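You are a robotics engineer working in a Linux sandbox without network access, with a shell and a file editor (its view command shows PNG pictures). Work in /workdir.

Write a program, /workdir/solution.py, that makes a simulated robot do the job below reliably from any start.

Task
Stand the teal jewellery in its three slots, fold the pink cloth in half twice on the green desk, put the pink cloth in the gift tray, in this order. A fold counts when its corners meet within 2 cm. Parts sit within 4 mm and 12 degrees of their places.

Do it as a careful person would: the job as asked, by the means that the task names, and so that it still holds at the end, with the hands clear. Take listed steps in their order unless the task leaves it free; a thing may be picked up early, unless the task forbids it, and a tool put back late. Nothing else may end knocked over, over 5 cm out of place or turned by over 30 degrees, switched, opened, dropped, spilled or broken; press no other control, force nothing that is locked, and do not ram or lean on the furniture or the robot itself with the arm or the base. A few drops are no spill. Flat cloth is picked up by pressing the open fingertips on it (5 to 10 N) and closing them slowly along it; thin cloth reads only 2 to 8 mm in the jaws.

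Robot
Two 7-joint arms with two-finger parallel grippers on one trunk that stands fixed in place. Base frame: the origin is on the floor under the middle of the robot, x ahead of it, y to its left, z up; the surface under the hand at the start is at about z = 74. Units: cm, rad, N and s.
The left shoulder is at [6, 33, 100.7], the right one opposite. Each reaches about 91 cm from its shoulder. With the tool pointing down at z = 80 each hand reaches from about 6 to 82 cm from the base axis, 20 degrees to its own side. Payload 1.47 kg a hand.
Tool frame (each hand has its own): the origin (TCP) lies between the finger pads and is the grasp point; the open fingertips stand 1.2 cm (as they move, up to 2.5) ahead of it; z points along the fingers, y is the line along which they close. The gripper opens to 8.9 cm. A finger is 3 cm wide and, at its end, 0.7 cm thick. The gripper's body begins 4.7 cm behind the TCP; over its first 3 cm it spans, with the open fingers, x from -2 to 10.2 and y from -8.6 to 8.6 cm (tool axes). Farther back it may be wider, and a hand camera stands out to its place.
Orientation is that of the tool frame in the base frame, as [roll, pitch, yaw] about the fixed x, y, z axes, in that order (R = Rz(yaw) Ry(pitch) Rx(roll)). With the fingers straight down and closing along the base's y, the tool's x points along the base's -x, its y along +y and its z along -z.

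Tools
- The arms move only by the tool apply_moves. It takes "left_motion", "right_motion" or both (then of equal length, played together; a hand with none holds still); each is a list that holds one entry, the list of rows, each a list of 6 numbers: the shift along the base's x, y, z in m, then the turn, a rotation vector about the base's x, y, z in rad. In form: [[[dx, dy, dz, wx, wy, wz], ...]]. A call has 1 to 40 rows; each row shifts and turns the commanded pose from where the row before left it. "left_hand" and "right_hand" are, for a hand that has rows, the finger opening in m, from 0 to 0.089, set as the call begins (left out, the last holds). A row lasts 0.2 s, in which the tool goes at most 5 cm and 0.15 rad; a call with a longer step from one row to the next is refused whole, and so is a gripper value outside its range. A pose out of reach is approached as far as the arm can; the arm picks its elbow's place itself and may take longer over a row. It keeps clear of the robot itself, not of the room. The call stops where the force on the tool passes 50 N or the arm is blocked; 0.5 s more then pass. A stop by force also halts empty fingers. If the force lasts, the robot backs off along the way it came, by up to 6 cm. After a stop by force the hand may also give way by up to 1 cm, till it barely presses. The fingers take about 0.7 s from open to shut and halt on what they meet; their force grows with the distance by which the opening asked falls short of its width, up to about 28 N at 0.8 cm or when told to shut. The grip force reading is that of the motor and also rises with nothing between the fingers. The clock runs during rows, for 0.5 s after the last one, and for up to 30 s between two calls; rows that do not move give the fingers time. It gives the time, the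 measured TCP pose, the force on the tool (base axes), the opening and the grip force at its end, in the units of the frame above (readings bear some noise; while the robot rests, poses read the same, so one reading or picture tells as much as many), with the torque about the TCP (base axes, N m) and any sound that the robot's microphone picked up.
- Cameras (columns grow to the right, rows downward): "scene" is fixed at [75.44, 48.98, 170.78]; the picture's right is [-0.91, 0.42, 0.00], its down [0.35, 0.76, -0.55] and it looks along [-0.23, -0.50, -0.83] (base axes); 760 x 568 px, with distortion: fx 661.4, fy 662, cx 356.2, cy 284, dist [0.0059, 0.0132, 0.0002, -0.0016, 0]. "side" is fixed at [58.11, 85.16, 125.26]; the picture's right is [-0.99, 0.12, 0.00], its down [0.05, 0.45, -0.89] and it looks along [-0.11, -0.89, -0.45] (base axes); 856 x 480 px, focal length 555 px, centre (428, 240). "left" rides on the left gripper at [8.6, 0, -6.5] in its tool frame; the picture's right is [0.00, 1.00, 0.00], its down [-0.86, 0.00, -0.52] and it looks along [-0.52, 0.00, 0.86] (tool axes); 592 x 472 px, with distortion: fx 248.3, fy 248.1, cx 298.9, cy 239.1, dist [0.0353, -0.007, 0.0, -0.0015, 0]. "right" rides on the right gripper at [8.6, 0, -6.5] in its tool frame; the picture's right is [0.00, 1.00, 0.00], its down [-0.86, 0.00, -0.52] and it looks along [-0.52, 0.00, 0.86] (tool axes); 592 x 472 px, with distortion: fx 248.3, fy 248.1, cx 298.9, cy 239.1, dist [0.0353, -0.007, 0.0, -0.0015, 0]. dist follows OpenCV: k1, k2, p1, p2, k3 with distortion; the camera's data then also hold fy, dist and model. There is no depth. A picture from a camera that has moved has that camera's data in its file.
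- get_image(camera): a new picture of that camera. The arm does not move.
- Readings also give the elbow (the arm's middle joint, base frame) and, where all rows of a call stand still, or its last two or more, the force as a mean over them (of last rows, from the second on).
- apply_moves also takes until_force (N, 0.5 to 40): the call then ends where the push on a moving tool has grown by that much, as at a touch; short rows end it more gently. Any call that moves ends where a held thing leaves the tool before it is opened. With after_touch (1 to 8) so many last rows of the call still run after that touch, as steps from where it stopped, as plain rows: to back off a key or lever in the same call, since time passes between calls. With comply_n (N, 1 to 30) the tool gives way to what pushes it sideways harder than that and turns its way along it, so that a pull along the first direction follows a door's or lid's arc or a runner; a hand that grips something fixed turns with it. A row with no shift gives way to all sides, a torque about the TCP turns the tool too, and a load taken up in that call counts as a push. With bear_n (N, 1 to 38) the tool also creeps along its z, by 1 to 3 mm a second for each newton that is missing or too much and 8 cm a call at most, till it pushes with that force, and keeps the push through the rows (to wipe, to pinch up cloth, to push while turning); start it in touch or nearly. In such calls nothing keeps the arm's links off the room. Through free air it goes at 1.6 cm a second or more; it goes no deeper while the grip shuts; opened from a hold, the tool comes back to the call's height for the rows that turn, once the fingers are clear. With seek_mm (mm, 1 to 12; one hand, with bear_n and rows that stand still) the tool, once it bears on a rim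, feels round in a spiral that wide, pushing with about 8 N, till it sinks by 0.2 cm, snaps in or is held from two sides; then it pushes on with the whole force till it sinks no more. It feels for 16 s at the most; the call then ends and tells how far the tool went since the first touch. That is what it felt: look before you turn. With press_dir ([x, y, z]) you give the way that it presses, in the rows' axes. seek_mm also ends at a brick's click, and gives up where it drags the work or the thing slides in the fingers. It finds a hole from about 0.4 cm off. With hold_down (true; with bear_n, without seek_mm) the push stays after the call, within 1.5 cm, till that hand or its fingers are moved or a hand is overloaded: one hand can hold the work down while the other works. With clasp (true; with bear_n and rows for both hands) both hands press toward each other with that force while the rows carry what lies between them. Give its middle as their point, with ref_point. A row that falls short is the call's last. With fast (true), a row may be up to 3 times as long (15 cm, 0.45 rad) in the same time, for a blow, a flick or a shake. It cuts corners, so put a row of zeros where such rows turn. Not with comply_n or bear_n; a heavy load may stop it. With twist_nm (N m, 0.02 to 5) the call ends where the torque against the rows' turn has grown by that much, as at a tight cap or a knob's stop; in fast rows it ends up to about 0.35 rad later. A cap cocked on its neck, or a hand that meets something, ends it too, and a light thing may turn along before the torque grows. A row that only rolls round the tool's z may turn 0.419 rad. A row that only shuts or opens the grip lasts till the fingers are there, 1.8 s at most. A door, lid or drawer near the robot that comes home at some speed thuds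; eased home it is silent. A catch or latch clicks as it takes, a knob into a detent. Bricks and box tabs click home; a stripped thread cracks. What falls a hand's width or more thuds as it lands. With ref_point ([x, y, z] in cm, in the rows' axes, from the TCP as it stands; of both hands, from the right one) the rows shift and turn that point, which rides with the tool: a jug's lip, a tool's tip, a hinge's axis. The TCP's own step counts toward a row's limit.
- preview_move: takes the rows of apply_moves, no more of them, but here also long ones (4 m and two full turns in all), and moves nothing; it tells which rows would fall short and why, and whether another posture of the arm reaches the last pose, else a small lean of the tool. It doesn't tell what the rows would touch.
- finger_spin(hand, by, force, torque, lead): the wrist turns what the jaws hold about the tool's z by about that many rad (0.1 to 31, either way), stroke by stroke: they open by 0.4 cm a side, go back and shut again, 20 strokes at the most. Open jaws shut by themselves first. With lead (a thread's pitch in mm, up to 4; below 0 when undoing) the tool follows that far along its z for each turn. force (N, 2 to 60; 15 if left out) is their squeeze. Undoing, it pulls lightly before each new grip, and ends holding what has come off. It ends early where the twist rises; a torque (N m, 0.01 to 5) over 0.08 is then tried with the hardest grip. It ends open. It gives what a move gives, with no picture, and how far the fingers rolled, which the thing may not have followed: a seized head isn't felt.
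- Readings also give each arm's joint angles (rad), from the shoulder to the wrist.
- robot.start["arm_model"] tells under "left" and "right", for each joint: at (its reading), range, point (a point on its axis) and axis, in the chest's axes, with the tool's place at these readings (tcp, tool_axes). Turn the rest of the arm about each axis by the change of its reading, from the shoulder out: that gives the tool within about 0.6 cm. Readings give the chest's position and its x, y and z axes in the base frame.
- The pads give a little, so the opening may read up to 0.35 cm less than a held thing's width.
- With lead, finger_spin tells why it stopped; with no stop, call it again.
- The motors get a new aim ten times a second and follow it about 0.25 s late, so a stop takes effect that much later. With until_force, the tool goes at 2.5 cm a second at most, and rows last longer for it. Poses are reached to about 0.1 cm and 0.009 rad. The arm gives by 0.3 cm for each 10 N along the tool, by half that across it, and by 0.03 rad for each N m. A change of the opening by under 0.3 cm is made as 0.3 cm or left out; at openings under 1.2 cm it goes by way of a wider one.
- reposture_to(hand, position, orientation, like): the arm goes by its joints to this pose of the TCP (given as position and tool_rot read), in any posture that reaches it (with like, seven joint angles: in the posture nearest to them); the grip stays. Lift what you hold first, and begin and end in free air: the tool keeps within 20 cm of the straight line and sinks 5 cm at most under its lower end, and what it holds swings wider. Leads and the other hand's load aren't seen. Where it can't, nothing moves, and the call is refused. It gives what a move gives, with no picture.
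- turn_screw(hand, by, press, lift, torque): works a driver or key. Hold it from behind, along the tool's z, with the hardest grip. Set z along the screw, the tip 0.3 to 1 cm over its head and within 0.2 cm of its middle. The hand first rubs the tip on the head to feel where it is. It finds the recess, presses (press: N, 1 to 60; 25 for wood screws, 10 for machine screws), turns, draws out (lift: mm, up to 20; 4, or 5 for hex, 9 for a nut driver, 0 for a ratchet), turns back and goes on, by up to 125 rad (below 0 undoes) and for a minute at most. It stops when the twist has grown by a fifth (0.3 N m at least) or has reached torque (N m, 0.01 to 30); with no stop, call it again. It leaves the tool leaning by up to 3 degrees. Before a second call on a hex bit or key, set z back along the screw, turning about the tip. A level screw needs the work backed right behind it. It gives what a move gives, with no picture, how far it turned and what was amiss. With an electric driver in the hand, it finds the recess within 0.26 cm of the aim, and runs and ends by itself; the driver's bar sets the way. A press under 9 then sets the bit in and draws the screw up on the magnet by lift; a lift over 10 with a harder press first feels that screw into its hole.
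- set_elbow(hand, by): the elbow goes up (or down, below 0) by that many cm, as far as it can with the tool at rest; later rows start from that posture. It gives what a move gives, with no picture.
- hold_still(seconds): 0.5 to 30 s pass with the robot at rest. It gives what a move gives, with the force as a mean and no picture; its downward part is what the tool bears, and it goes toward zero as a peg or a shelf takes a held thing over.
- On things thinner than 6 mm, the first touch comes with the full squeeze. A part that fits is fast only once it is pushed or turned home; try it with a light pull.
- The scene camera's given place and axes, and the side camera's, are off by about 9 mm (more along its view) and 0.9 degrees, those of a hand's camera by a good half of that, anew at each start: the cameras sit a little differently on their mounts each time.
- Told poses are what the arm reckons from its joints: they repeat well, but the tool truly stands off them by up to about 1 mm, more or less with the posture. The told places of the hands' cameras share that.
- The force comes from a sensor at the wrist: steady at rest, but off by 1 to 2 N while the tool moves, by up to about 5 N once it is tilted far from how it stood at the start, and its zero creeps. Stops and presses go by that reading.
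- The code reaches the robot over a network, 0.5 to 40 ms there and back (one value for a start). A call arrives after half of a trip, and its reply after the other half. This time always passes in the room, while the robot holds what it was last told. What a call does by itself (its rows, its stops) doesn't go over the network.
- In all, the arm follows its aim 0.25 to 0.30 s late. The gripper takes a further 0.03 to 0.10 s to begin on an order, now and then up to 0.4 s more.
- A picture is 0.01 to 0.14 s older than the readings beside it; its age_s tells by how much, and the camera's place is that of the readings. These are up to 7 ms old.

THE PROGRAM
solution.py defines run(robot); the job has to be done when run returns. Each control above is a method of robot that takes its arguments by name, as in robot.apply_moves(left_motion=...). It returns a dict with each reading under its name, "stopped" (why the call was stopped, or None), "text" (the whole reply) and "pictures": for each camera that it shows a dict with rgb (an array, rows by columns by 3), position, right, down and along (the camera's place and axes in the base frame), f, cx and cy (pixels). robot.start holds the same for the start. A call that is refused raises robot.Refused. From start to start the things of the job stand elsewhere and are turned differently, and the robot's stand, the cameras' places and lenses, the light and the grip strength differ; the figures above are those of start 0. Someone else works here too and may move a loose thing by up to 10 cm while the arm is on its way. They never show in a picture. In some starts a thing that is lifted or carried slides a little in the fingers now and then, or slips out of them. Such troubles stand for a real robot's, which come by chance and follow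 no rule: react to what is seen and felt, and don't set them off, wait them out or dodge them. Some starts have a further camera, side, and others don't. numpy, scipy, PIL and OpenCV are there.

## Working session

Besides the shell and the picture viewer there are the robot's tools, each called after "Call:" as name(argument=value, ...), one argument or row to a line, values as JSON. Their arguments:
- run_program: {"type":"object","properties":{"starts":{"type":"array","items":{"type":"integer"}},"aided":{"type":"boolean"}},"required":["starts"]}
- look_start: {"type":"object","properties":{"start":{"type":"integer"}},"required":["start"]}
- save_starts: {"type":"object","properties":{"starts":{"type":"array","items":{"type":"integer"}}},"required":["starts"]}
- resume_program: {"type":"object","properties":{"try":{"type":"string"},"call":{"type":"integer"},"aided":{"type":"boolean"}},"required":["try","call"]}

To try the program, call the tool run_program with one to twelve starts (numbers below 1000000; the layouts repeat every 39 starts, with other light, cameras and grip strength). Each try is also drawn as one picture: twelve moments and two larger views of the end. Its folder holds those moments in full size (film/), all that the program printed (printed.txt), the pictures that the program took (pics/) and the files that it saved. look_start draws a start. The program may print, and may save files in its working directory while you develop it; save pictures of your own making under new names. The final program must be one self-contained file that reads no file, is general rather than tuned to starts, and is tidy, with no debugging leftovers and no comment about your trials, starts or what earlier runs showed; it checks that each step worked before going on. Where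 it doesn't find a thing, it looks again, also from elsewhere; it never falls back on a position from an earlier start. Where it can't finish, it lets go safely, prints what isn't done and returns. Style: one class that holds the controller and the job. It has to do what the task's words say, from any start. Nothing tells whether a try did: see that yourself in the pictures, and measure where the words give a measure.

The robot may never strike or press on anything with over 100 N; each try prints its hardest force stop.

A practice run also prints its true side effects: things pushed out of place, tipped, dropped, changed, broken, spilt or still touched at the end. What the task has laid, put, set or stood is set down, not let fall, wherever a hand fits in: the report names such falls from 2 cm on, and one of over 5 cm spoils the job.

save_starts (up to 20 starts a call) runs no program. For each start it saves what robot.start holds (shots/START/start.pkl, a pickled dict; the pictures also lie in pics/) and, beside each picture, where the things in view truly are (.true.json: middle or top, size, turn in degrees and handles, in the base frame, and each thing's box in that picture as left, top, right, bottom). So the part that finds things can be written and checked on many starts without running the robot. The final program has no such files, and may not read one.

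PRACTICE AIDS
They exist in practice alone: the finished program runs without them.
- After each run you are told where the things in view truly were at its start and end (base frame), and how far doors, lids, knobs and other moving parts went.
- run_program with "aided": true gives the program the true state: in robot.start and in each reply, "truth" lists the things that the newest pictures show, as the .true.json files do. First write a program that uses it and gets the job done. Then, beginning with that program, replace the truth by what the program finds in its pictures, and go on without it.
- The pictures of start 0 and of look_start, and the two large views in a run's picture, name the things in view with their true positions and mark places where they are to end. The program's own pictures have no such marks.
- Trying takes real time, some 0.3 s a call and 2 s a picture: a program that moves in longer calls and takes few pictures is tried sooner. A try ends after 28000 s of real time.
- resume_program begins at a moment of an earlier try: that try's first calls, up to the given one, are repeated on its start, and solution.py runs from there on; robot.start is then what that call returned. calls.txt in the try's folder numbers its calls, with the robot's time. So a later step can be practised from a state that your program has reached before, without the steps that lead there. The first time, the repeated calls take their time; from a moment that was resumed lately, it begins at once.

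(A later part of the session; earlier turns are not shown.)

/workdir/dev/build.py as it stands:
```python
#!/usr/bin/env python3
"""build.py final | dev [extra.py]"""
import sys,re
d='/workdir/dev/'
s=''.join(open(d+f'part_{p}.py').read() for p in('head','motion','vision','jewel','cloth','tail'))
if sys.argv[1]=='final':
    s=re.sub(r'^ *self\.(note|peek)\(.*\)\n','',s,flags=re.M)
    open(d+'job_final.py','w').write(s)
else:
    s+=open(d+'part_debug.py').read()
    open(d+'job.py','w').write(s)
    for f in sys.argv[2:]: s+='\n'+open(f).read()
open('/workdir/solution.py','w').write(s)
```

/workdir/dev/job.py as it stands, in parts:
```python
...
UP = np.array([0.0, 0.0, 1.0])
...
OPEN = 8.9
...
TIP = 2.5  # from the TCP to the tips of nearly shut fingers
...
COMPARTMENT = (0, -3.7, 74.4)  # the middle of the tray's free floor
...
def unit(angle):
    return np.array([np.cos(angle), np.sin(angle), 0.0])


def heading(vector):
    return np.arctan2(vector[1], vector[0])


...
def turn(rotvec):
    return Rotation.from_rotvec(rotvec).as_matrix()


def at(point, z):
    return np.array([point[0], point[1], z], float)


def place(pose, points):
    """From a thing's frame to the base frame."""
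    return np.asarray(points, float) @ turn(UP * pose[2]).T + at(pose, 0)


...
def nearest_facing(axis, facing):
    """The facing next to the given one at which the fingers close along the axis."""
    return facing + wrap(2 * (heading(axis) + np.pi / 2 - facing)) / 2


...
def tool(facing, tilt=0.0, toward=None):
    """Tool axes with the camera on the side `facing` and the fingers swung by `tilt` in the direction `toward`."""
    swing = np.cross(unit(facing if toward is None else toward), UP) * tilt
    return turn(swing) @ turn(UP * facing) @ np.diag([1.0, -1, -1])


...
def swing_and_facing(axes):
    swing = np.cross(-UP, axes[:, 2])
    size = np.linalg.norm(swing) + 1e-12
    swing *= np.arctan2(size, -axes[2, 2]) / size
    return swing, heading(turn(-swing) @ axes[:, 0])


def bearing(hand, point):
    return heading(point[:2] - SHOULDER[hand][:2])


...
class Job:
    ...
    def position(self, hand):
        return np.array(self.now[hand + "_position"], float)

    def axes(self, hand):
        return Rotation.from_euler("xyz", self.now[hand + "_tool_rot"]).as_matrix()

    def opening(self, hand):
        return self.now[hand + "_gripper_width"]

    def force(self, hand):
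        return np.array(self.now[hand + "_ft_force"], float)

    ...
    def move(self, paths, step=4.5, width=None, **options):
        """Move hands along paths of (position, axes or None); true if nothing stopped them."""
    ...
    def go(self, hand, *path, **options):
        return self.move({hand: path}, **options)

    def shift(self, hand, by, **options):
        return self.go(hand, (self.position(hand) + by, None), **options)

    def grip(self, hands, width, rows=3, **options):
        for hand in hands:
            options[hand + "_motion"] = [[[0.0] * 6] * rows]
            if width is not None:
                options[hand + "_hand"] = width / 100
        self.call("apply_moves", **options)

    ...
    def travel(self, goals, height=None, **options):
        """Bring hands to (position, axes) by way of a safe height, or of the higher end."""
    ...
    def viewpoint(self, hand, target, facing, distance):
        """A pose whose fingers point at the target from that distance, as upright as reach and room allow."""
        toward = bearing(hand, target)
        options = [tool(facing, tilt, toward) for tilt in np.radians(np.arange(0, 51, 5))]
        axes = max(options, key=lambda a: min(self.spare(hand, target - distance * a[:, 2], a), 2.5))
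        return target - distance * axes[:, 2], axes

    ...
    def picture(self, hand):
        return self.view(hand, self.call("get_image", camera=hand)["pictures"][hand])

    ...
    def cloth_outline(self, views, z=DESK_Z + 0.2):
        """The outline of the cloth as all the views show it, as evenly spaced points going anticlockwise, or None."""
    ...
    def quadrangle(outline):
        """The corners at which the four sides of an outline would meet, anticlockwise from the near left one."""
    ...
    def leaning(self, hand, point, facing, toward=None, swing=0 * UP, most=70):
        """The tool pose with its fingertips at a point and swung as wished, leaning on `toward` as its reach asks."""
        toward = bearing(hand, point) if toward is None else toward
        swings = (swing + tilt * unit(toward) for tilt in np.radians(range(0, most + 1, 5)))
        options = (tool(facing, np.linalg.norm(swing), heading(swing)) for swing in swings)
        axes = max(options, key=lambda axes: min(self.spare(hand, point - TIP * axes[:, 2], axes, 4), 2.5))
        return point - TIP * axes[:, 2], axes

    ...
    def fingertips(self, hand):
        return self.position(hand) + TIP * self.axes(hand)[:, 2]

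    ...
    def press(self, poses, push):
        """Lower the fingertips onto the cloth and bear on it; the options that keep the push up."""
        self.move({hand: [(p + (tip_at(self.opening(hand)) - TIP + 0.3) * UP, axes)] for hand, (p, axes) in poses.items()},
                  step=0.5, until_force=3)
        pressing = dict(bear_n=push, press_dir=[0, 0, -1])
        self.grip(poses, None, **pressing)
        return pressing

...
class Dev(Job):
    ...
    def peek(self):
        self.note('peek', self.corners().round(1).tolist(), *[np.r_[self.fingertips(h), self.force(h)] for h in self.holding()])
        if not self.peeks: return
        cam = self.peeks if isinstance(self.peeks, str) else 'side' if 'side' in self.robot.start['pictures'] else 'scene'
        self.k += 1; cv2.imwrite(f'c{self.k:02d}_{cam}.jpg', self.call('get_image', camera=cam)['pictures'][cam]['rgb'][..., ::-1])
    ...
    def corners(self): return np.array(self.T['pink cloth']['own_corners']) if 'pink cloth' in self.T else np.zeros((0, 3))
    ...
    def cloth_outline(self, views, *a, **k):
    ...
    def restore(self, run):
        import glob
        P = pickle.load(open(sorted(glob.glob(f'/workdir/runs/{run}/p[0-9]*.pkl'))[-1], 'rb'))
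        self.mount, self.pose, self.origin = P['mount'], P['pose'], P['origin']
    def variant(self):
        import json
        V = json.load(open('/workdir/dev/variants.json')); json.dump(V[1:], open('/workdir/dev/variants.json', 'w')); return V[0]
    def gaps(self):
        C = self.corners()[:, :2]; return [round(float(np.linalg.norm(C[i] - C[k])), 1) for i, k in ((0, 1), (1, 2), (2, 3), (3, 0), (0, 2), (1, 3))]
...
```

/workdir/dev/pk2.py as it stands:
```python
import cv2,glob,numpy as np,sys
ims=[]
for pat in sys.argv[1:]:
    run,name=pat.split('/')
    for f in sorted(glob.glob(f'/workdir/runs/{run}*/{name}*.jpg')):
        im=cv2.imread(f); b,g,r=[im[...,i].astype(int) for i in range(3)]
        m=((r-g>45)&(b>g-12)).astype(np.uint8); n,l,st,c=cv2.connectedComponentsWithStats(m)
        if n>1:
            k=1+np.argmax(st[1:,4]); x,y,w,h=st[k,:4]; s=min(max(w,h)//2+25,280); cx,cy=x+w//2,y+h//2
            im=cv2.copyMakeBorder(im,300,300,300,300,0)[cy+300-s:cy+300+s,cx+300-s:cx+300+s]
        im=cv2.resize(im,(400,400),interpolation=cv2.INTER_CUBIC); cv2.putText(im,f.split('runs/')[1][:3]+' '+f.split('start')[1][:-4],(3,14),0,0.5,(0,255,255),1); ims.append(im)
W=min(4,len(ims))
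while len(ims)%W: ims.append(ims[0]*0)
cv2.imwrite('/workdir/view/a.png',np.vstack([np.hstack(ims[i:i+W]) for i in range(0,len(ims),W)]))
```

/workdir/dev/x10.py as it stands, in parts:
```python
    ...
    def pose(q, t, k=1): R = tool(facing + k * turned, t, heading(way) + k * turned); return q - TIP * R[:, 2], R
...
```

View /workdir/view/a.png

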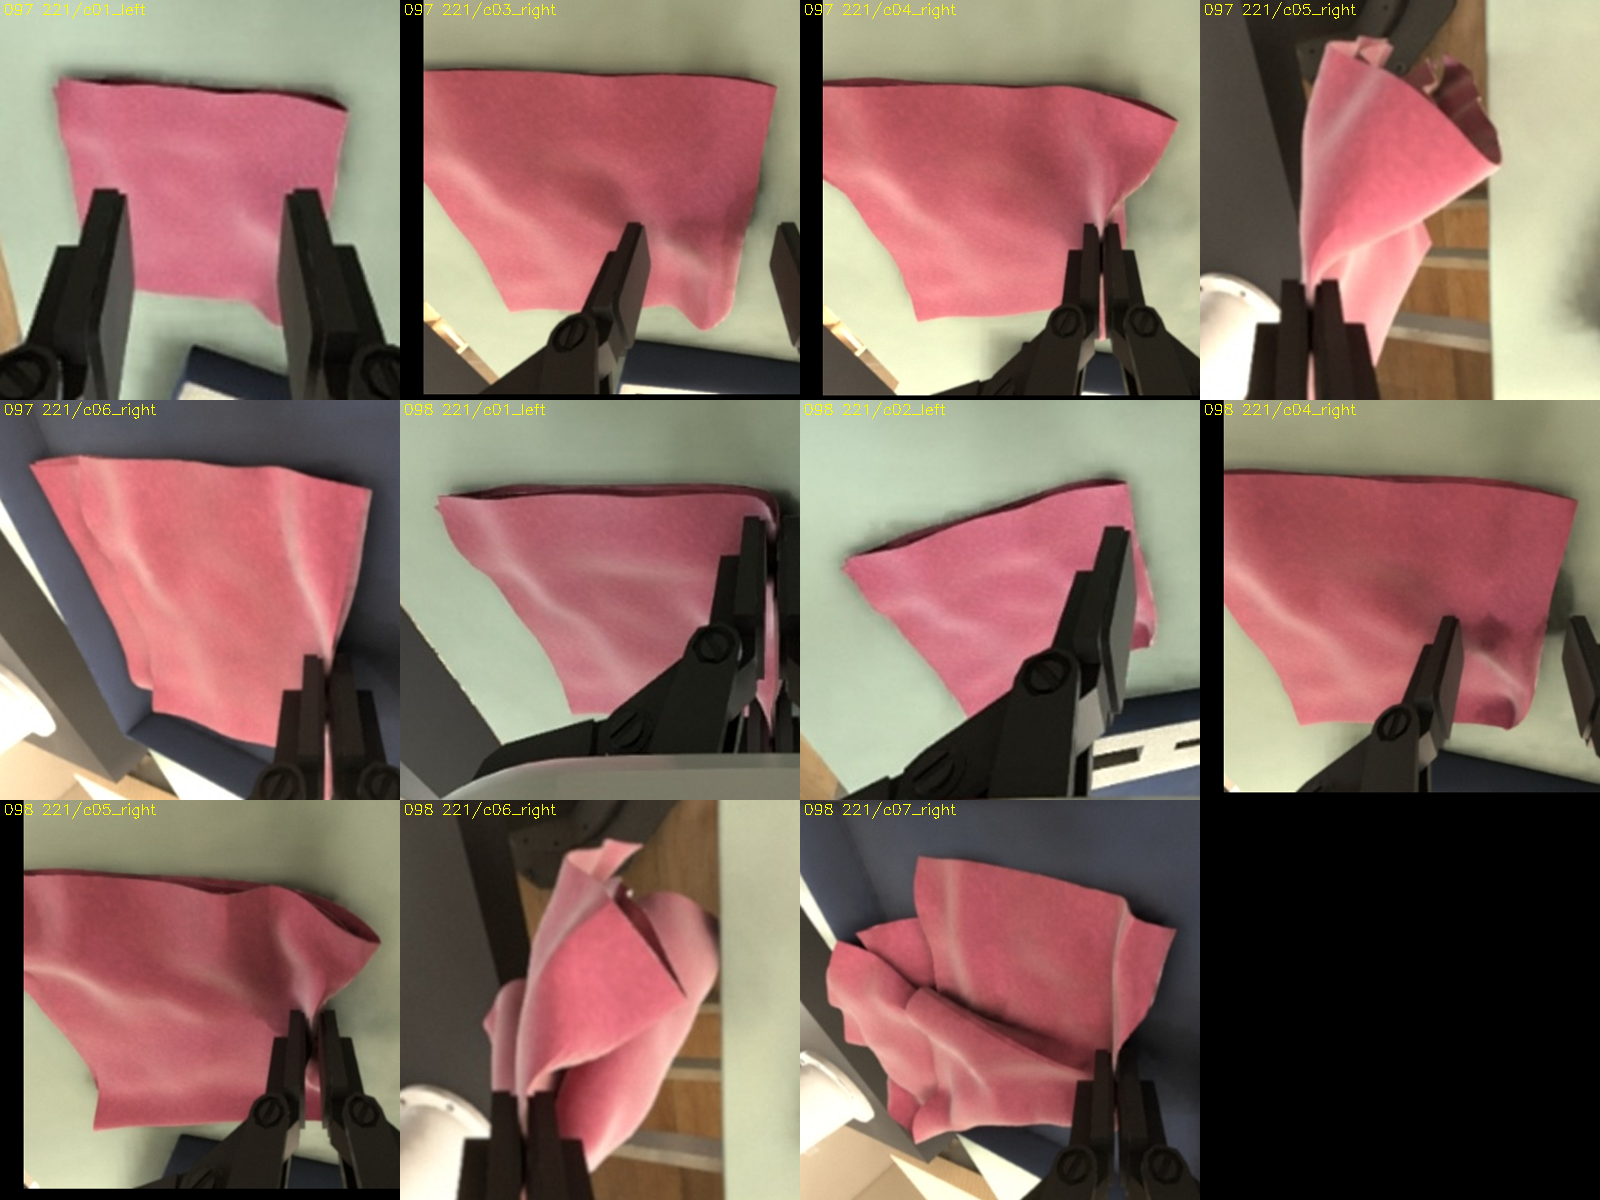

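```bash
cd /workdir; grep -E 'ridge|peek' runs/097_start221/log.txt | cut -c1-60; sed -n '247,254p' runs/097_start221/calls.txt | tr '\n' ';'; cat > dev/x26.py <<'E'
def rel(j, ahead=0):
    C = j.corners(); D = (C - C.mean(0)) @ turn(UP * ahead)
    return f"{D[:, :2].round(1).tolist()} z {np.round(C[:, 2] - 74, 1)} max {max(j.gaps())} top {j.T['pink cloth']['top_z'] - 74:.1f}"
def MAIN(j):
    v = j.variant(); j.restore(v['run']); j.V = dict(j.V, **v); h = 'right'
    print({k: x for k, x in v.items() if k not in ('run', 'top')}); j.peeks = h
    across = swing_and_facing(j.axes(h))[1]; way = 0; p = j.fingertips(h)
    for leg in v['legs']:
        path = []
        for x, y, z, way, trail in leg:
            way = np.radians(way); R = tool(way + across, np.radians(trail), way + np.pi); path.append((np.array([x, y, 74 + z]) - TIP * R[:, 2], R))
        j.go(h, *path, step=v.get('step', 1.2)); j.peek(); print('  ', rel(j, way), j.opening(h), j.force(h))
    j.grip([h], 3); j.shift(h, 9 * UP); j.peek(); print('P', rel(j, way))
E
python3 dev/build.py dev dev/x26.py; grep -E ' apply r' runs/097_start221/log.txt | sed -n '8,14p' | cut -c1-70
```

```text
 524.4 #3 peek [[36.4, 18.2, 74.6], [36.9, 18.0, 74.5], [36.
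 540.0 #12 peek [[36.4, 18.2, 74.6], [36.9, 18.0, 74.5], [36
 541.6 #14 ridge 0.25
 541.6 #14 peek [[37.3, 18.0, 74.7], [37.3, 18.1, 74.7], [37
 548.9 #17 peek [[26.0, -8.7, 77.9], [28.0, -10.2, 74.8], [2
 553.7 #19 peek [[43.4, -12.4, 74.7], [41.1, -12.1, 75.2], [
247 540.0 s get_image;248 541.6 s apply_moves;249 541.6 s get_image;250 547.9 s apply_moves;251 548.9 s hold_still;252 548.9 s get_image;253 553.7 s apply_moves;254 553.7 s get_image;    541.6 #14 apply r n1 [48.98 10.79 77.61] F [-0.1  0.1  0.6] w 0.25
    547.9 #16 apply r n28 [ 26.42 -15.68  91.69] F [0.3 1.  0.4] w 0.2
    553.7 #19 apply r n21 [ 53.98 -22.62  77.78] F [-1.1  0.8  3.5] w 
    555.5 #21 apply r n3 [ 53.96 -22.67  77.63] F [0.1 0.7 0.4] w 2.24
    557.8 #22 apply r n9 [ 55.88 -23.19  89.65] F [0.  0.7 0.1] w 2.24
```

```bash
cd /workdir; cat > dev/variants.json <<'E'
[{"run":"097_start221","legs":[[[52,10.3,1.8,-25,0],[54.3,8,1.8,-55,10],[55,5,1.8,-85,20],[54.4,2,1.8,-104,25]],[[53.7,-1,5.5,-104,30]],[[50.5,-13.5,5.5,-104,30]],[[49.1,-19.4,3.5,-104,30],[48.1,-23.2,2.3,-104,30],[47.3,-26.6,1.6,-104,30]]]}]
E
```

```text
(no output)
```

Call:
resume_program(
  try="097_start221",
  call=249,
  aided=true,
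)

```text
start 221: the program ran to its end; ended at 556 s after 11 calls; force stops 0; side effects: none; picture: runs/099_start221/film.png
truly, at the start (base frame, cm): blue gift tray middle [49.5, -17.7, 75.4], turned -14.0 degrees; teal resin bangle middle [37.5, 26.7, 78.2], turned 100.0 degrees; teal resin ring middle [38.8, 19.4, 76.5], turned 100.0 degrees; teal resin pendant middle [39.7, 14.2, 76.7], turned 100.0 degrees; pink cloth middle [61.8, 19.8, 75.6], its own corners [[64.3, 10.0, 74.1], [56.7, 16.1, 74.1], [64.7, 31.3, 74.1], [68.5, 28.9, 74.1]], 27% lying open; green desk top [54.9, -6.2, 74.0], turned -90.0 degrees; gift tray top [48.6, -21.3, 74.4], turned -14.0 degrees; jewellery rest middle [38.4, 21.5, 75.0], turned -80.0 degrees; door lever middle [82.2, 56.2, 102.1], turned to -0.0 degrees (shut 0.0, open 40.0)
truly, at the end (base frame, cm): blue gift tray middle [49.5, -17.7, 75.4], turned -14.0 degrees; teal resin bangle middle [68.1, -18.7, 78.2], turned 70.0 degrees; teal resin ring middle [65.4, -26.0, 76.5], turned 70.0 degrees; teal resin pendant middle [63.5, -30.9, 76.7], turned 69.0 degrees; pink cloth middle [48.3, -21.0, 74.9], its own corners [[56.5, -16.5, 74.5], [55.5, -14.2, 75.2], [55.4, -14.0, 75.3], [55.4, -15.2, 74.8]], 26% lying open; green desk top [54.9, -6.2, 74.0], turned -90.0 degrees; gift tray top [48.6, -21.3, 74.4], turned -14.0 degrees; jewellery rest middle [66.1, -24.1, 75.0], turned -110.0 degrees
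truly, parts that move: door lever turns from 0 (shut) to 40 (open) degrees: -0 at the start, -0 to -0 on the way, -0 at the end
{'legs': [[[52, 10.3, 1.8, -25, 0], [54.3, 8, 1.8, -55, 10], [55, 5, 1.8, -85, 20], [54.4, 2, 1.8, -104, 25]], [[53.7, -1, 5.5, -104, 30]], [[50.5, -13.5, 5.5, -104, 30]], [[49.1, -19.4, 3.5, -104, 30], [48.1, -23.2, 2.3, -104, 30], [47.3, -26.6, 1.6, -104, 30]]]}
   [[0.8, 1.1], [-0.3, -0.3], [-0.6, -0.4], [0.0, -0.4]] z [0.1 0.7 0.8 0.7] max 2.0 top 3.1 0.25 [ 0.1  0.7 -0.2]
   [[1.0, 1.0], [-0.4, -0.3], [-0.7, -0.4], [0.0, -0.3]] z [0.1 0.8 0.9 0.7] max 2.2 top 6.7 0.25 [ 0.1  0.2 -0.2]
   [[1.1, 1.0], [-0.6, -0.2], [-0.6, -0.4], [0.1, -0.4]] z [2.7 1.1 1.  2.4] max 2.2 top 6.8 0.25 [-0.3  0.2  0. ]
   [[1.3, 1.1], [-0.7, -0.4], [-0.9, -0.5], [0.3, -0.2]] z [0.5 1.2 1.3 0.8] max 2.7 top 3.1 0.25 [0.  0.6 0.2]
P [[1.3, 1.1], [-0.7, -0.4], [-0.9, -0.5], [0.3, -0.2]] z [0.5 1.2 1.3 0.8] max 2.7 top 3.1
```

```bash
cd /workdir; python3 dev/pk2.py 099/c0
```

```text
(no output)
```

View /workdir/view/a.png

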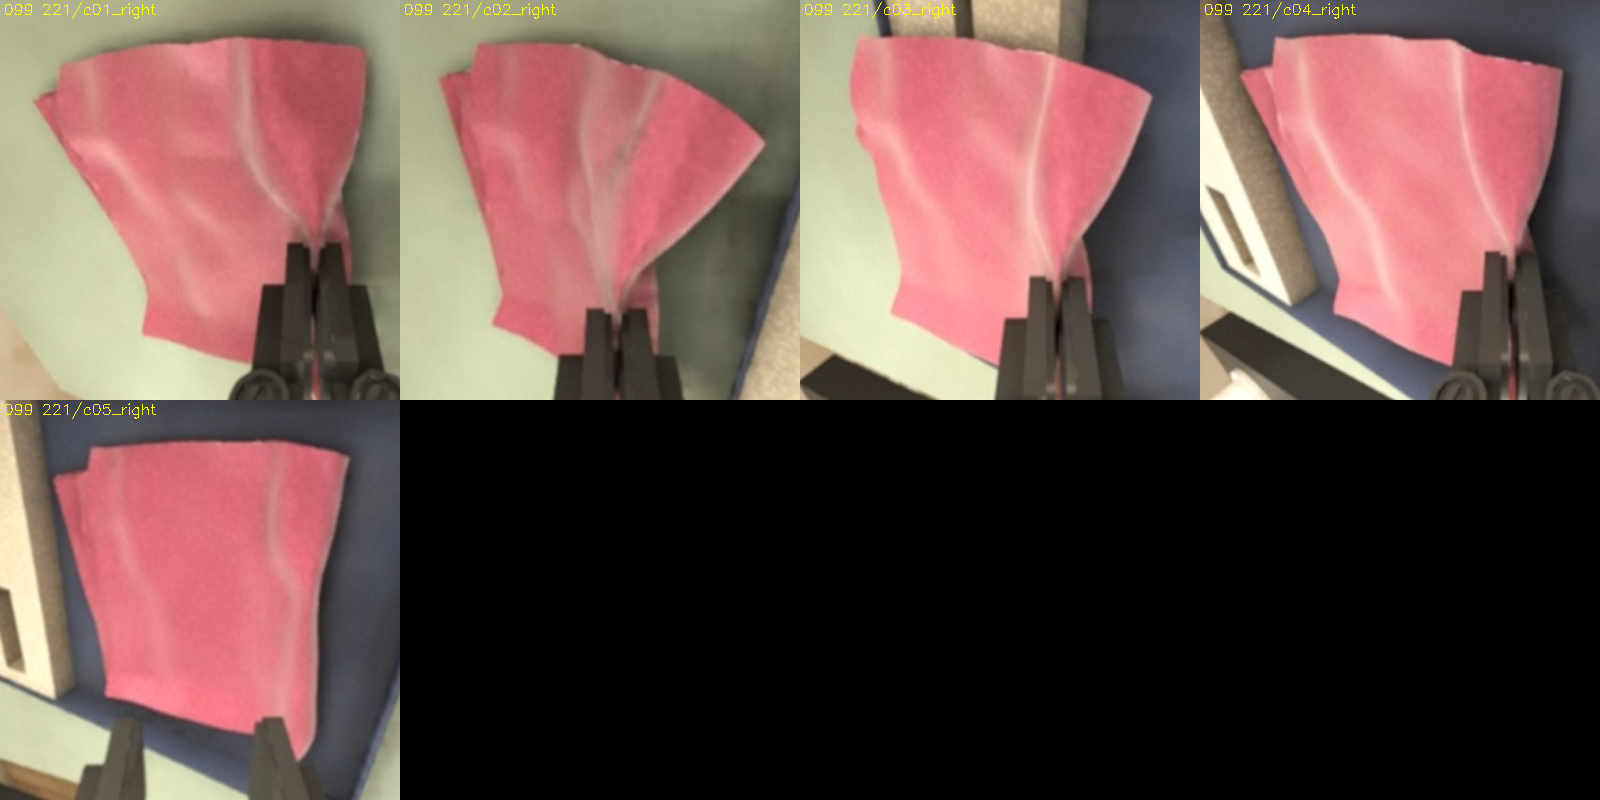

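```bash
cd /workdir; cat > dev/x27.py <<'E'
def rel(j, ahead=0):
    C = j.corners(); D = (C - C.mean(0)) @ turn(UP * ahead)
    return f"{D[:, :2].round(1).tolist()} z {np.round(C[:, 2] - 74, 1)} max {max(j.gaps())} top {j.T['pink cloth']['top_z'] - 74:.1f}"
def look(j, way):
    h = 'right'; j.grip([h], OPEN, rows=1)
    target, views = place(j.pose["tray"], COMPARTMENT), []
    for facing in (-0.9, 0.9):
        j.travel({h: j.viewpoint(h, target, bearing(h, target) + facing, 16)}); views.append(j.picture(h))
    O = j.cloth_outline(views, COMPARTMENT[2] + 0.3); Q = j.quadrangle(O)
    return Q[np.argsort((heading((Q - Q.mean(0)).T) - way - np.pi / 2) % (2 * np.pi))]
def stroke(j, point, way, v):
    h = 'right'; R = tool(nearest_facing(unit(way), bearing(h, point))); pose = (at(point, 74.4 + TIP), R)
    j.travel({h: (pose[0] + 5 * UP + v['from'] * unit(way), R)}, width=0)
    j.go(h, (pose[0] + 2.5 * UP + v['from'] * unit(way), R), (pose[0] + 0.6 * UP, R), step=1.2)
    if v['len']:
        pressing = j.press({h: pose}, v['push']); f = j.force(h)
        for w in np.linspace(0, v['len'], v['parts'] + 1)[1:]:
            j.move({h: [(j.position(h) - v['len'] / v['parts'] / 2 * unit(way), None)]}, step=1, width=w, **pressing)
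    else: j.go(h, (pose[0] + 0.1 * UP, R), (pose[0] + 0.1 * UP, R)); f = j.force(h)
    g = j.force(h); j.shift(h, 5 * UP); j.peek(); print('  ', rel(j, way), f, g)
def MAIN(j):
    v = j.variant(); j.restore(v['run']); j.V = dict(j.V, **v); j.peeks = 'right'; way = np.radians(v['way'])
    print({k: x for k, x in v.items() if k not in ('run', 'top')})
    Q = look(j, way); print(rel(j, way))
    for y in v['ys']:
        stroke(j, Q[3] + y * unit(heading(Q[2] - Q[3])) - v['in'] * unit(way), way, v)
    look(j, way); print('S', rel(j, way))
E
python3 dev/build.py dev dev/x27.py; cat > dev/variants.json <<'E'
[{"run":"097_start221","way":-104,"ys":[1.8,7.3,12.5],"in":1.0,"from":1.0,"len":7,"parts":2,"push":4}]
E
```

```text
(no output)
```

Call:
resume_program(
  try="099_start221",
  call=260,
  aided=true,
)

```text
start 221: the program ran to its end; ended at 598 s after 34 calls; force stops 0; side effects: none; picture: runs/100_start221/film.png
truly, at the start (base frame, cm): blue gift tray middle [49.5, -17.7, 75.4], turned -14.0 degrees; teal resin bangle middle [37.5, 26.7, 78.2], turned 100.0 degrees; teal resin ring middle [38.8, 19.4, 76.5], turned 100.0 degrees; teal resin pendant middle [39.7, 14.2, 76.7], turned 100.0 degrees; pink cloth middle [61.8, 19.8, 75.6], its own corners [[64.3, 10.0, 74.1], [56.7, 16.1, 74.1], [64.7, 31.3, 74.1], [68.5, 28.9, 74.1]], 27% lying open; green desk top [54.9, -6.2, 74.0], turned -90.0 degrees; gift tray top [48.6, -21.3, 74.4], turned -14.0 degrees; jewellery rest middle [38.4, 21.5, 75.0], turned -80.0 degrees; door lever middle [82.2, 56.2, 102.1], turned to -0.0 degrees (shut 0.0, open 40.0)
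truly, at the end (base frame, cm): blue gift tray middle [50.2, -16.2, 75.4], turned -14.0 degrees; teal resin bangle middle [68.1, -18.7, 78.2], turned 70.0 degrees; teal resin ring middle [65.4, -26.0, 76.5], turned 70.0 degrees; teal resin pendant middle [63.5, -30.9, 76.7], turned 69.0 degrees; pink cloth middle [49.5, -16.4, 75.1], its own corners [[56.2, -12.1, 74.8], [55.4, -11.0, 75.4], [55.5, -11.0, 76.0], [55.6, -11.2, 75.9]], 22% lying open; green desk top [54.9, -6.2, 74.0], turned -90.0 degrees; gift tray top [49.3, -19.7, 74.4], turned -14.0 degrees; jewellery rest middle [66.1, -24.1, 75.0], turned -110.0 degrees
truly, parts that move: door lever turns from 0 (shut) to 40 (open) degrees: -0 at the start, -0 to -0 on the way, -0 at the end
{'way': -104, 'ys': [1.8, 7.3, 12.5], 'in': 1.0, 'from': 1.0, 'len': 7, 'parts': 2, 'push': 4}
[[1.3, 1.1], [-0.7, -0.4], [-0.9, -0.5], [0.3, -0.2]] z [0.5 1.2 1.3 0.8] max 2.7 top 3.1
   [[0.5, 0.7], [-0.2, -0.2], [-0.2, -0.3], [-0.0, -0.3]] z [0.9 1.3 2.  1.8] max 1.2 top 3.4 [-0.7 -0.2  4.5] [ 0.  -0.3  0.5]
   [[0.6, 0.7], [-0.2, -0.3], [-0.2, -0.2], [-0.2, -0.1]] z [0.8 1.4 2.  1.9] max 1.4 top 3.7 [0.  0.  0.6] [-0.1 -0.1  0.5]
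   [[0.6, 0.7], [-0.2, -0.3], [-0.3, -0.2], [-0.1, -0.1]] z [0.8 1.4 2.  1.9] max 1.4 top 3.6 [ 0.  -0.9  3.8] [ 0.2 -0.2  0.6]
S [[0.6, 0.7], [-0.2, -0.3], [-0.3, -0.2], [-0.1, -0.1]] z [0.8 1.4 2.  1.9] max 1.4 top 3.6
```

```bash
cd /workdir; python3 dev/pk2.py 100/p00[12] 100/c0[234] 100/p00[34]
```

```text
(no output)
```

View /workdir/view/a.png

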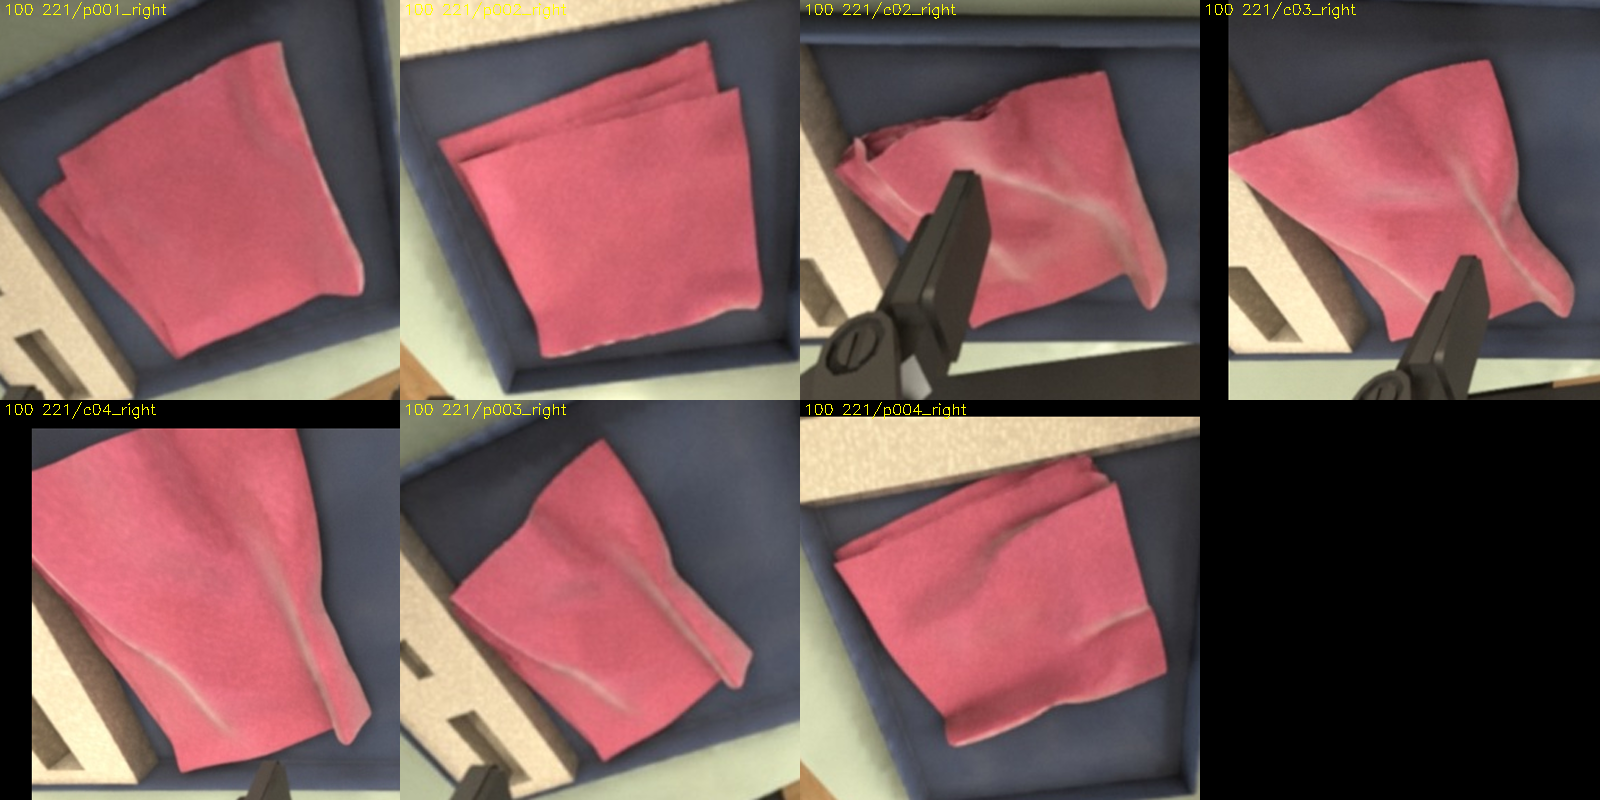

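```bash
cd /workdir; cat > dev/variants.json <<'E'
[{"run":"097_start221","way":-104,"ys":[1.5,4.4,7.3,10.2,13],"in":2.2,"from":1.2,"len":0}]
E
```

```text
(no output)
```

Call:
resume_program(
  try="099_start221",
  call=260,
  aided=true,
)

```text
start 221: the program ran to its end; ended at 599 s after 35 calls; force stops 0; side effects: none; picture: runs/101_start221/film.png
truly, at the start (base frame, cm): blue gift tray middle [49.5, -17.7, 75.4], turned -14.0 degrees; teal resin bangle middle [37.5, 26.7, 78.2], turned 100.0 degrees; teal resin ring middle [38.8, 19.4, 76.5], turned 100.0 degrees; teal resin pendant middle [39.7, 14.2, 76.7], turned 100.0 degrees; pink cloth middle [61.8, 19.8, 75.6], its own corners [[64.3, 10.0, 74.1], [56.7, 16.1, 74.1], [64.7, 31.3, 74.1], [68.5, 28.9, 74.1]], 27% lying open; green desk top [54.9, -6.2, 74.0], turned -90.0 degrees; gift tray top [48.6, -21.3, 74.4], turned -14.0 degrees; jewellery rest middle [38.4, 21.5, 75.0], turned -80.0 degrees; door lever middle [82.2, 56.2, 102.1], turned to -0.0 degrees (shut 0.0, open 40.0)
truly, at the end (base frame, cm): blue gift tray middle [49.5, -17.7, 75.4], turned -14.0 degrees; teal resin bangle middle [68.1, -18.7, 78.2], turned 70.0 degrees; teal resin ring middle [65.4, -26.0, 76.5], turned 70.0 degrees; teal resin pendant middle [63.5, -30.9, 76.7], turned 69.0 degrees; pink cloth middle [48.2, -20.8, 74.8], its own corners [[56.3, -16.1, 74.6], [55.5, -14.2, 75.2], [55.4, -14.0, 75.3], [55.4, -15.0, 74.9]], 26% lying open; green desk top [54.9, -6.2, 74.0], turned -90.0 degrees; gift tray top [48.6, -21.3, 74.4], turned -14.0 degrees; jewellery rest middle [66.1, -24.1, 75.0], turned -110.0 degrees
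truly, parts that move: door lever turns from 0 (shut) to 40 (open) degrees: -0 at the start, -0 to -0 on the way, -0 at the end
{'way': -104, 'ys': [1.5, 4.4, 7.3, 10.2, 13], 'in': 2.2, 'from': 1.2, 'len': 0}
[[1.3, 1.1], [-0.7, -0.4], [-0.9, -0.5], [0.3, -0.2]] z [0.5 1.2 1.3 0.8] max 2.7 top 3.1
   [[1.3, 1.0], [-0.7, -0.4], [-0.8, -0.4], [0.3, -0.2]] z [0.5 1.2 1.3 0.8] max 2.6 top 3.2 [0.1 0.4 3.6] [0.1 0.4 3.6]
   [[1.2, 1.0], [-0.7, -0.3], [-0.8, -0.4], [0.3, -0.2]] z [0.5 1.2 1.2 0.8] max 2.4 top 3.4 [0.  0.  2.2] [0.  0.  2.2]
   [[1.1, 0.9], [-0.6, -0.3], [-0.7, -0.4], [0.2, -0.2]] z [0.5 1.2 1.3 0.9] max 2.3 top 3.3 [ 0.1 -0.2  3.3] [ 0.1 -0.2  3.3]
   [[1.1, 0.9], [-0.6, -0.3], [-0.7, -0.4], [0.2, -0.2]] z [0.5 1.2 1.3 0.9] max 2.3 top 3.2 [-0.3 -0.5  2.7] [-0.3 -0.5  2.7]
   [[1.1, 0.9], [-0.6, -0.3], [-0.7, -0.4], [0.2, -0.2]] z [0.6 1.2 1.3 0.9] max 2.3 top 2.6 [-0.1  0.2  2.9] [-0.1  0.2  2.9]
S [[1.1, 0.9], [-0.6, -0.3], [-0.7, -0.4], [0.2, -0.2]] z [0.6 1.2 1.3 0.9] max 2.3 top 2.6
```

```bash
cd /workdir; python3 dev/pk2.py 101/c0[2-6] 101/p00[34]
```

```text
(no output)
```

View /workdir/view/a.png

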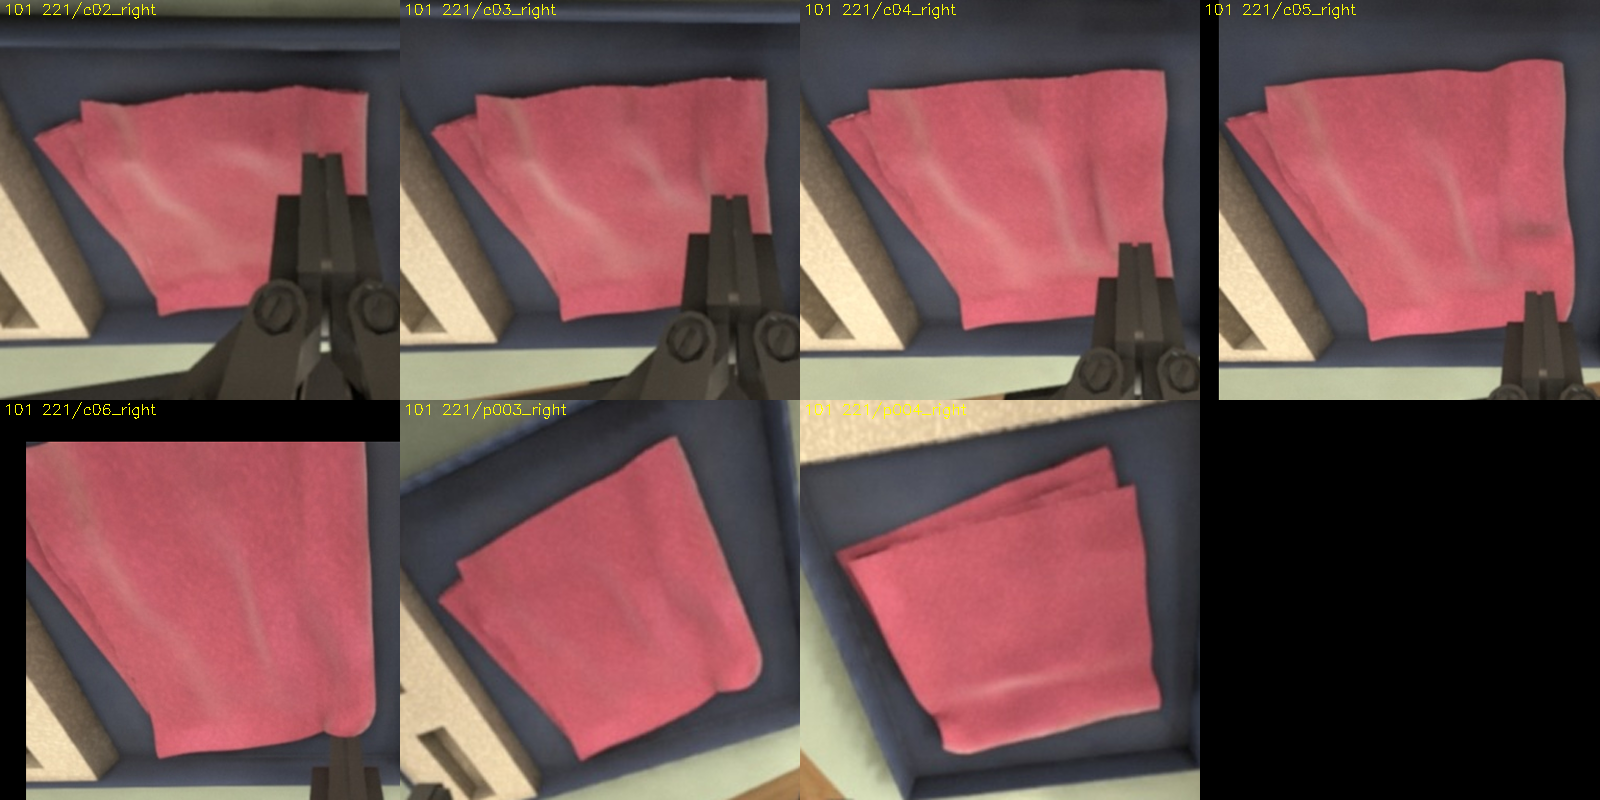

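```bash
cd /workdir; cat > dev/x28.py <<'E'
def rel(j, ahead=0):
    C = j.corners(); D = (C - C.mean(0)) @ turn(UP * ahead)
    return f"{D[:, :2].round(1).tolist()} z {np.round(C[:, 2] - 74, 1)} max {max(j.gaps())} top {j.T['pink cloth']['top_z'] - 74:.1f}"
def MAIN(j):
    v = j.variant(); j.restore(v['run']); j.V = dict(j.V, **v); h = 'left'
    print({k: x for k, x in v.items() if k not in ('run', 'top')}); j.peeks = v.get('cam', 'right')
    j.grip(['right'], 2.3); j.go('right', (j.position('right') + [0, -3, 5], None)); j.travel({'right': (np.array([38, -45, 108.]), tool(0.7, 0.5))})
    across = swing_and_facing(j.axes(h))[1]; way = 0; print(j.fingertips(h), across)
    for leg in v['legs']:
        path = []
        for x, y, z, way, trail, lean in leg:
            way = np.radians(way); swing = -np.radians(trail) * unit(way) - np.radians(lean) * unit(way + np.pi / 2)
            path.append(j.leaning(h, np.array([x, y, 74 + z]), way + across, swing=swing + 1e-6 * UP))
        j.go(h, *path, step=v.get('step', 1.8)); j.peek(); print('  ', rel(j, way), j.opening(h), j.force(h))
    j.grip([h], 3); j.shift(h, 9 * UP); j.picture(h); print('P', rel(j, way))
E
python3 dev/build.py dev dev/x28.py; python3 - <<'E'
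import json,numpy as np
def tr(way,gone,left,z,trail=10,lean=0):
    a=np.radians(way); return [round(48.6+gone*np.cos(a)-left*np.sin(a),1),round(-21.3+gone*np.sin(a)+left*np.cos(a),1),z+0.4,way,trail,lean]
hang={"run":"091_start221","legs":[[[45,15,9,0,0,-10],[41,12,22,0,0,-30]],[tr(-14,-22,0,22,0,-30)],[tr(-14,-18,1,15,10,-25),tr(-14,-13,3,9,10,-10),tr(-14,-8,4.9,6),tr(-14,-3,4.9,4),tr(-14,3.5,4.9,2.8)]]}
low={"run":"091_start221","legs":[[[53,15,2.8,-25,10,0],[58,11,2.8,-55,10,0],[60,6,2.8,-85,10,0],tr(-104,-24,4.9,2.6)],[tr(-104,-21,4.9,6.5)],[tr(-104,-8,4.9,6.5)],[tr(-104,-2,4.9,4),tr(-104,3.5,4.9,2.8)]],"step":1.2}
json.dump([hang,low],open('/workdir/dev/variants.json','w'))
E
```

```text
(no output)
```

Call:
resume_program(
  try="091_start221",
  call=234,
  aided=true,
)

```text
start 221: the program ran to its end; ended at 542 s after 12 calls; force stops 0; side effects: none; picture: runs/102_start221/film.png
truly, at the start (base frame, cm): blue gift tray middle [49.5, -17.7, 75.4], turned -14.0 degrees; teal resin bangle middle [37.5, 26.7, 78.2], turned 100.0 degrees; teal resin ring middle [38.8, 19.4, 76.5], turned 100.0 degrees; teal resin pendant middle [39.7, 14.2, 76.7], turned 100.0 degrees; pink cloth middle [61.8, 19.8, 75.6], its own corners [[64.3, 10.0, 74.1], [56.7, 16.1, 74.1], [64.7, 31.3, 74.1], [68.5, 28.9, 74.1]], 27% lying open; green desk top [54.9, -6.2, 74.0], turned -90.0 degrees; gift tray top [48.6, -21.3, 74.4], turned -14.0 degrees; jewellery rest middle [38.4, 21.5, 75.0], turned -80.0 degrees; door lever middle [82.2, 56.2, 102.1], turned to -0.0 degrees (shut 0.0, open 40.0)
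truly, at the end (base frame, cm): blue gift tray middle [49.5, -17.7, 75.4], turned -14.0 degrees; teal resin bangle middle [68.1, -18.7, 78.2], turned 70.0 degrees; teal resin ring middle [65.4, -26.0, 76.5], turned 70.0 degrees; teal resin pendant middle [63.5, -30.9, 76.7], turned 69.0 degrees; pink cloth middle [48.4, -20.0, 74.8], its own corners [[45.1, -10.7, 74.6], [45.1, -11.4, 74.5], [45.1, -10.9, 74.5], [44.7, -10.8, 74.6]], 26% lying open; green desk top [54.9, -6.2, 74.0], turned -90.0 degrees; gift tray top [48.6, -21.3, 74.4], turned -14.0 degrees; jewellery rest middle [66.1, -24.1, 75.0], turned -110.0 degrees
truly, parts that move: door lever turns from 0 (shut) to 40 (open) degrees: -0 at the start, -0 to -0 on the way, -0 at the end
{'legs': [[[45, 15, 9, 0, 0, -10], [41, 12, 22, 0, 0, -30]], [[27.3, -16.0, 22.4, -14, 0, -30]], [[31.4, -16.0, 15.4, -14, 10, -25], [36.7, -15.2, 9.4, -14, 10, -10], [42.0, -14.6, 6.4, -14, 10, 0], [46.9, -15.8, 4.4, -14, 10, 0], [53.2, -17.4, 3.1999999999999997, -14, 10, 0]]]}
[46.96 15.85 77.  ] 1.5722032885073114
   [[-0.7, 0.1], [0.6, -0.2], [0.6, 0.1], [-0.5, 0.0]] z [13.5 13.3 12.8 12.7] max 1.3 top 25.4 0.36 [-0.4 -0.3  0.6]
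   [[-0.5, 0.1], [0.5, -0.2], [0.5, 0.1], [-0.4, 0.0]] z [13.9 13.8 13.3 13. ] max 1.0 top 25.8 0.36 [-0.6 -0.8  0.3]
   [[0.0, 0.2], [0.2, -0.4], [0.1, 0.1], [-0.3, 0.0]] z [0.6 0.5 0.5 0.6] max 0.6 top 6.2 0.36 [-0.5 -0.2 -0.1]
P [[0.0, 0.3], [0.2, -0.4], [0.1, 0.1], [-0.3, 0.1]] z [0.6 0.5 0.5 0.6] max 0.7 top 2.5
```

Call:
resume_program(
  try="091_start221",
  call=234,
  aided=true,
)

```text
start 221: the program ran to its end; ended at 542 s after 14 calls; force stops 0; side effects: none; picture: runs/103_start221/film.png
truly, at the start (base frame, cm): blue gift tray middle [49.5, -17.7, 75.4], turned -14.0 degrees; teal resin bangle middle [37.5, 26.7, 78.2], turned 100.0 degrees; teal resin ring middle [38.8, 19.4, 76.5], turned 100.0 degrees; teal resin pendant middle [39.7, 14.2, 76.7], turned 100.0 degrees; pink cloth middle [61.8, 19.8, 75.6], its own corners [[64.3, 10.0, 74.1], [56.7, 16.1, 74.1], [64.7, 31.3, 74.1], [68.5, 28.9, 74.1]], 27% lying open; green desk top [54.9, -6.2, 74.0], turned -90.0 degrees; gift tray top [48.6, -21.3, 74.4], turned -14.0 degrees; jewellery rest middle [38.4, 21.5, 75.0], turned -80.0 degrees; door lever middle [82.2, 56.2, 102.1], turned to -0.0 degrees (shut 0.0, open 40.0)
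truly, at the end (base frame, cm): blue gift tray middle [49.5, -17.7, 75.4], turned -14.0 degrees; teal resin bangle middle [68.1, -18.7, 78.2], turned 70.0 degrees; teal resin ring middle [65.4, -26.0, 76.5], turned 70.0 degrees; teal resin pendant middle [63.5, -30.9, 76.7], turned 69.0 degrees; pink cloth middle [50.4, -21.1, 74.8], its own corners [[59.7, -18.3, 74.6], [59.5, -18.7, 74.4], [59.6, -18.4, 74.5], [59.6, -17.9, 74.5]], 26% lying open; green desk top [54.9, -6.2, 74.0], turned -90.0 degrees; gift tray top [48.6, -21.3, 74.4], turned -14.0 degrees; jewellery rest middle [66.1, -24.1, 75.0], turned -110.0 degrees
truly, parts that move: door lever turns from 0 (shut) to 40 (open) degrees: -0 at the start, -0 to -0 on the way, -0 at the end
{'legs': [[[53, 15, 2.8, -25, 10, 0], [58, 11, 2.8, -55, 10, 0], [60, 6, 2.8, -85, 10, 0], [59.2, 0.8, 3.0, -104, 10, 0]], [[58.4, -2.1, 6.9, -104, 10, 0]], [[55.3, -14.7, 6.9, -104, 10, 0]], [[53.8, -20.5, 4.4, -104, 10, 0], [52.5, -25.9, 3.1999999999999997, -104, 10, 0]]], 'step': 1.2}
[46.96 15.85 77.  ] 1.5722032885073114
   [[-0.1, 0.2], [0.5, 0.2], [0.0, -0.1], [-0.4, -0.4]] z [0.6 0.5 0.5 0.6] max 1.1 top 5.8 0.36 [-0.6 -0.5 -0.2]
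   [[-0.1, 0.2], [0.6, 0.2], [0.0, -0.1], [-0.5, -0.3]] z [0.2 0.1 0.2 0.1] max 1.2 top 9.7 0.36 [-0.5 -0.3 -0.3]
   [[0.0, 0.2], [0.4, -0.0], [0.1, 0.0], [-0.5, -0.2]] z [2.8 2.7 2.8 2.8] max 0.9 top 9.8 0.36 [ 0.2 -0.3 -0.2]
   [[-0.1, 0.1], [0.4, -0.0], [0.1, 0.0], [-0.4, -0.1]] z [0.6 0.5 0.5 0.5] max 0.8 top 6.5 0.36 [ 0.3  0.2 -0.8]
P [[-0.0, 0.1], [0.4, -0.0], [0.1, 0.0], [-0.4, -0.1]] z [0.6 0.4 0.5 0.5] max 0.8 top 2.7
```

```bash
cd /workdir; python3 dev/pk2.py 102/c0 102/p 103/c0[124] 103/p
```

```text
(no output)
```

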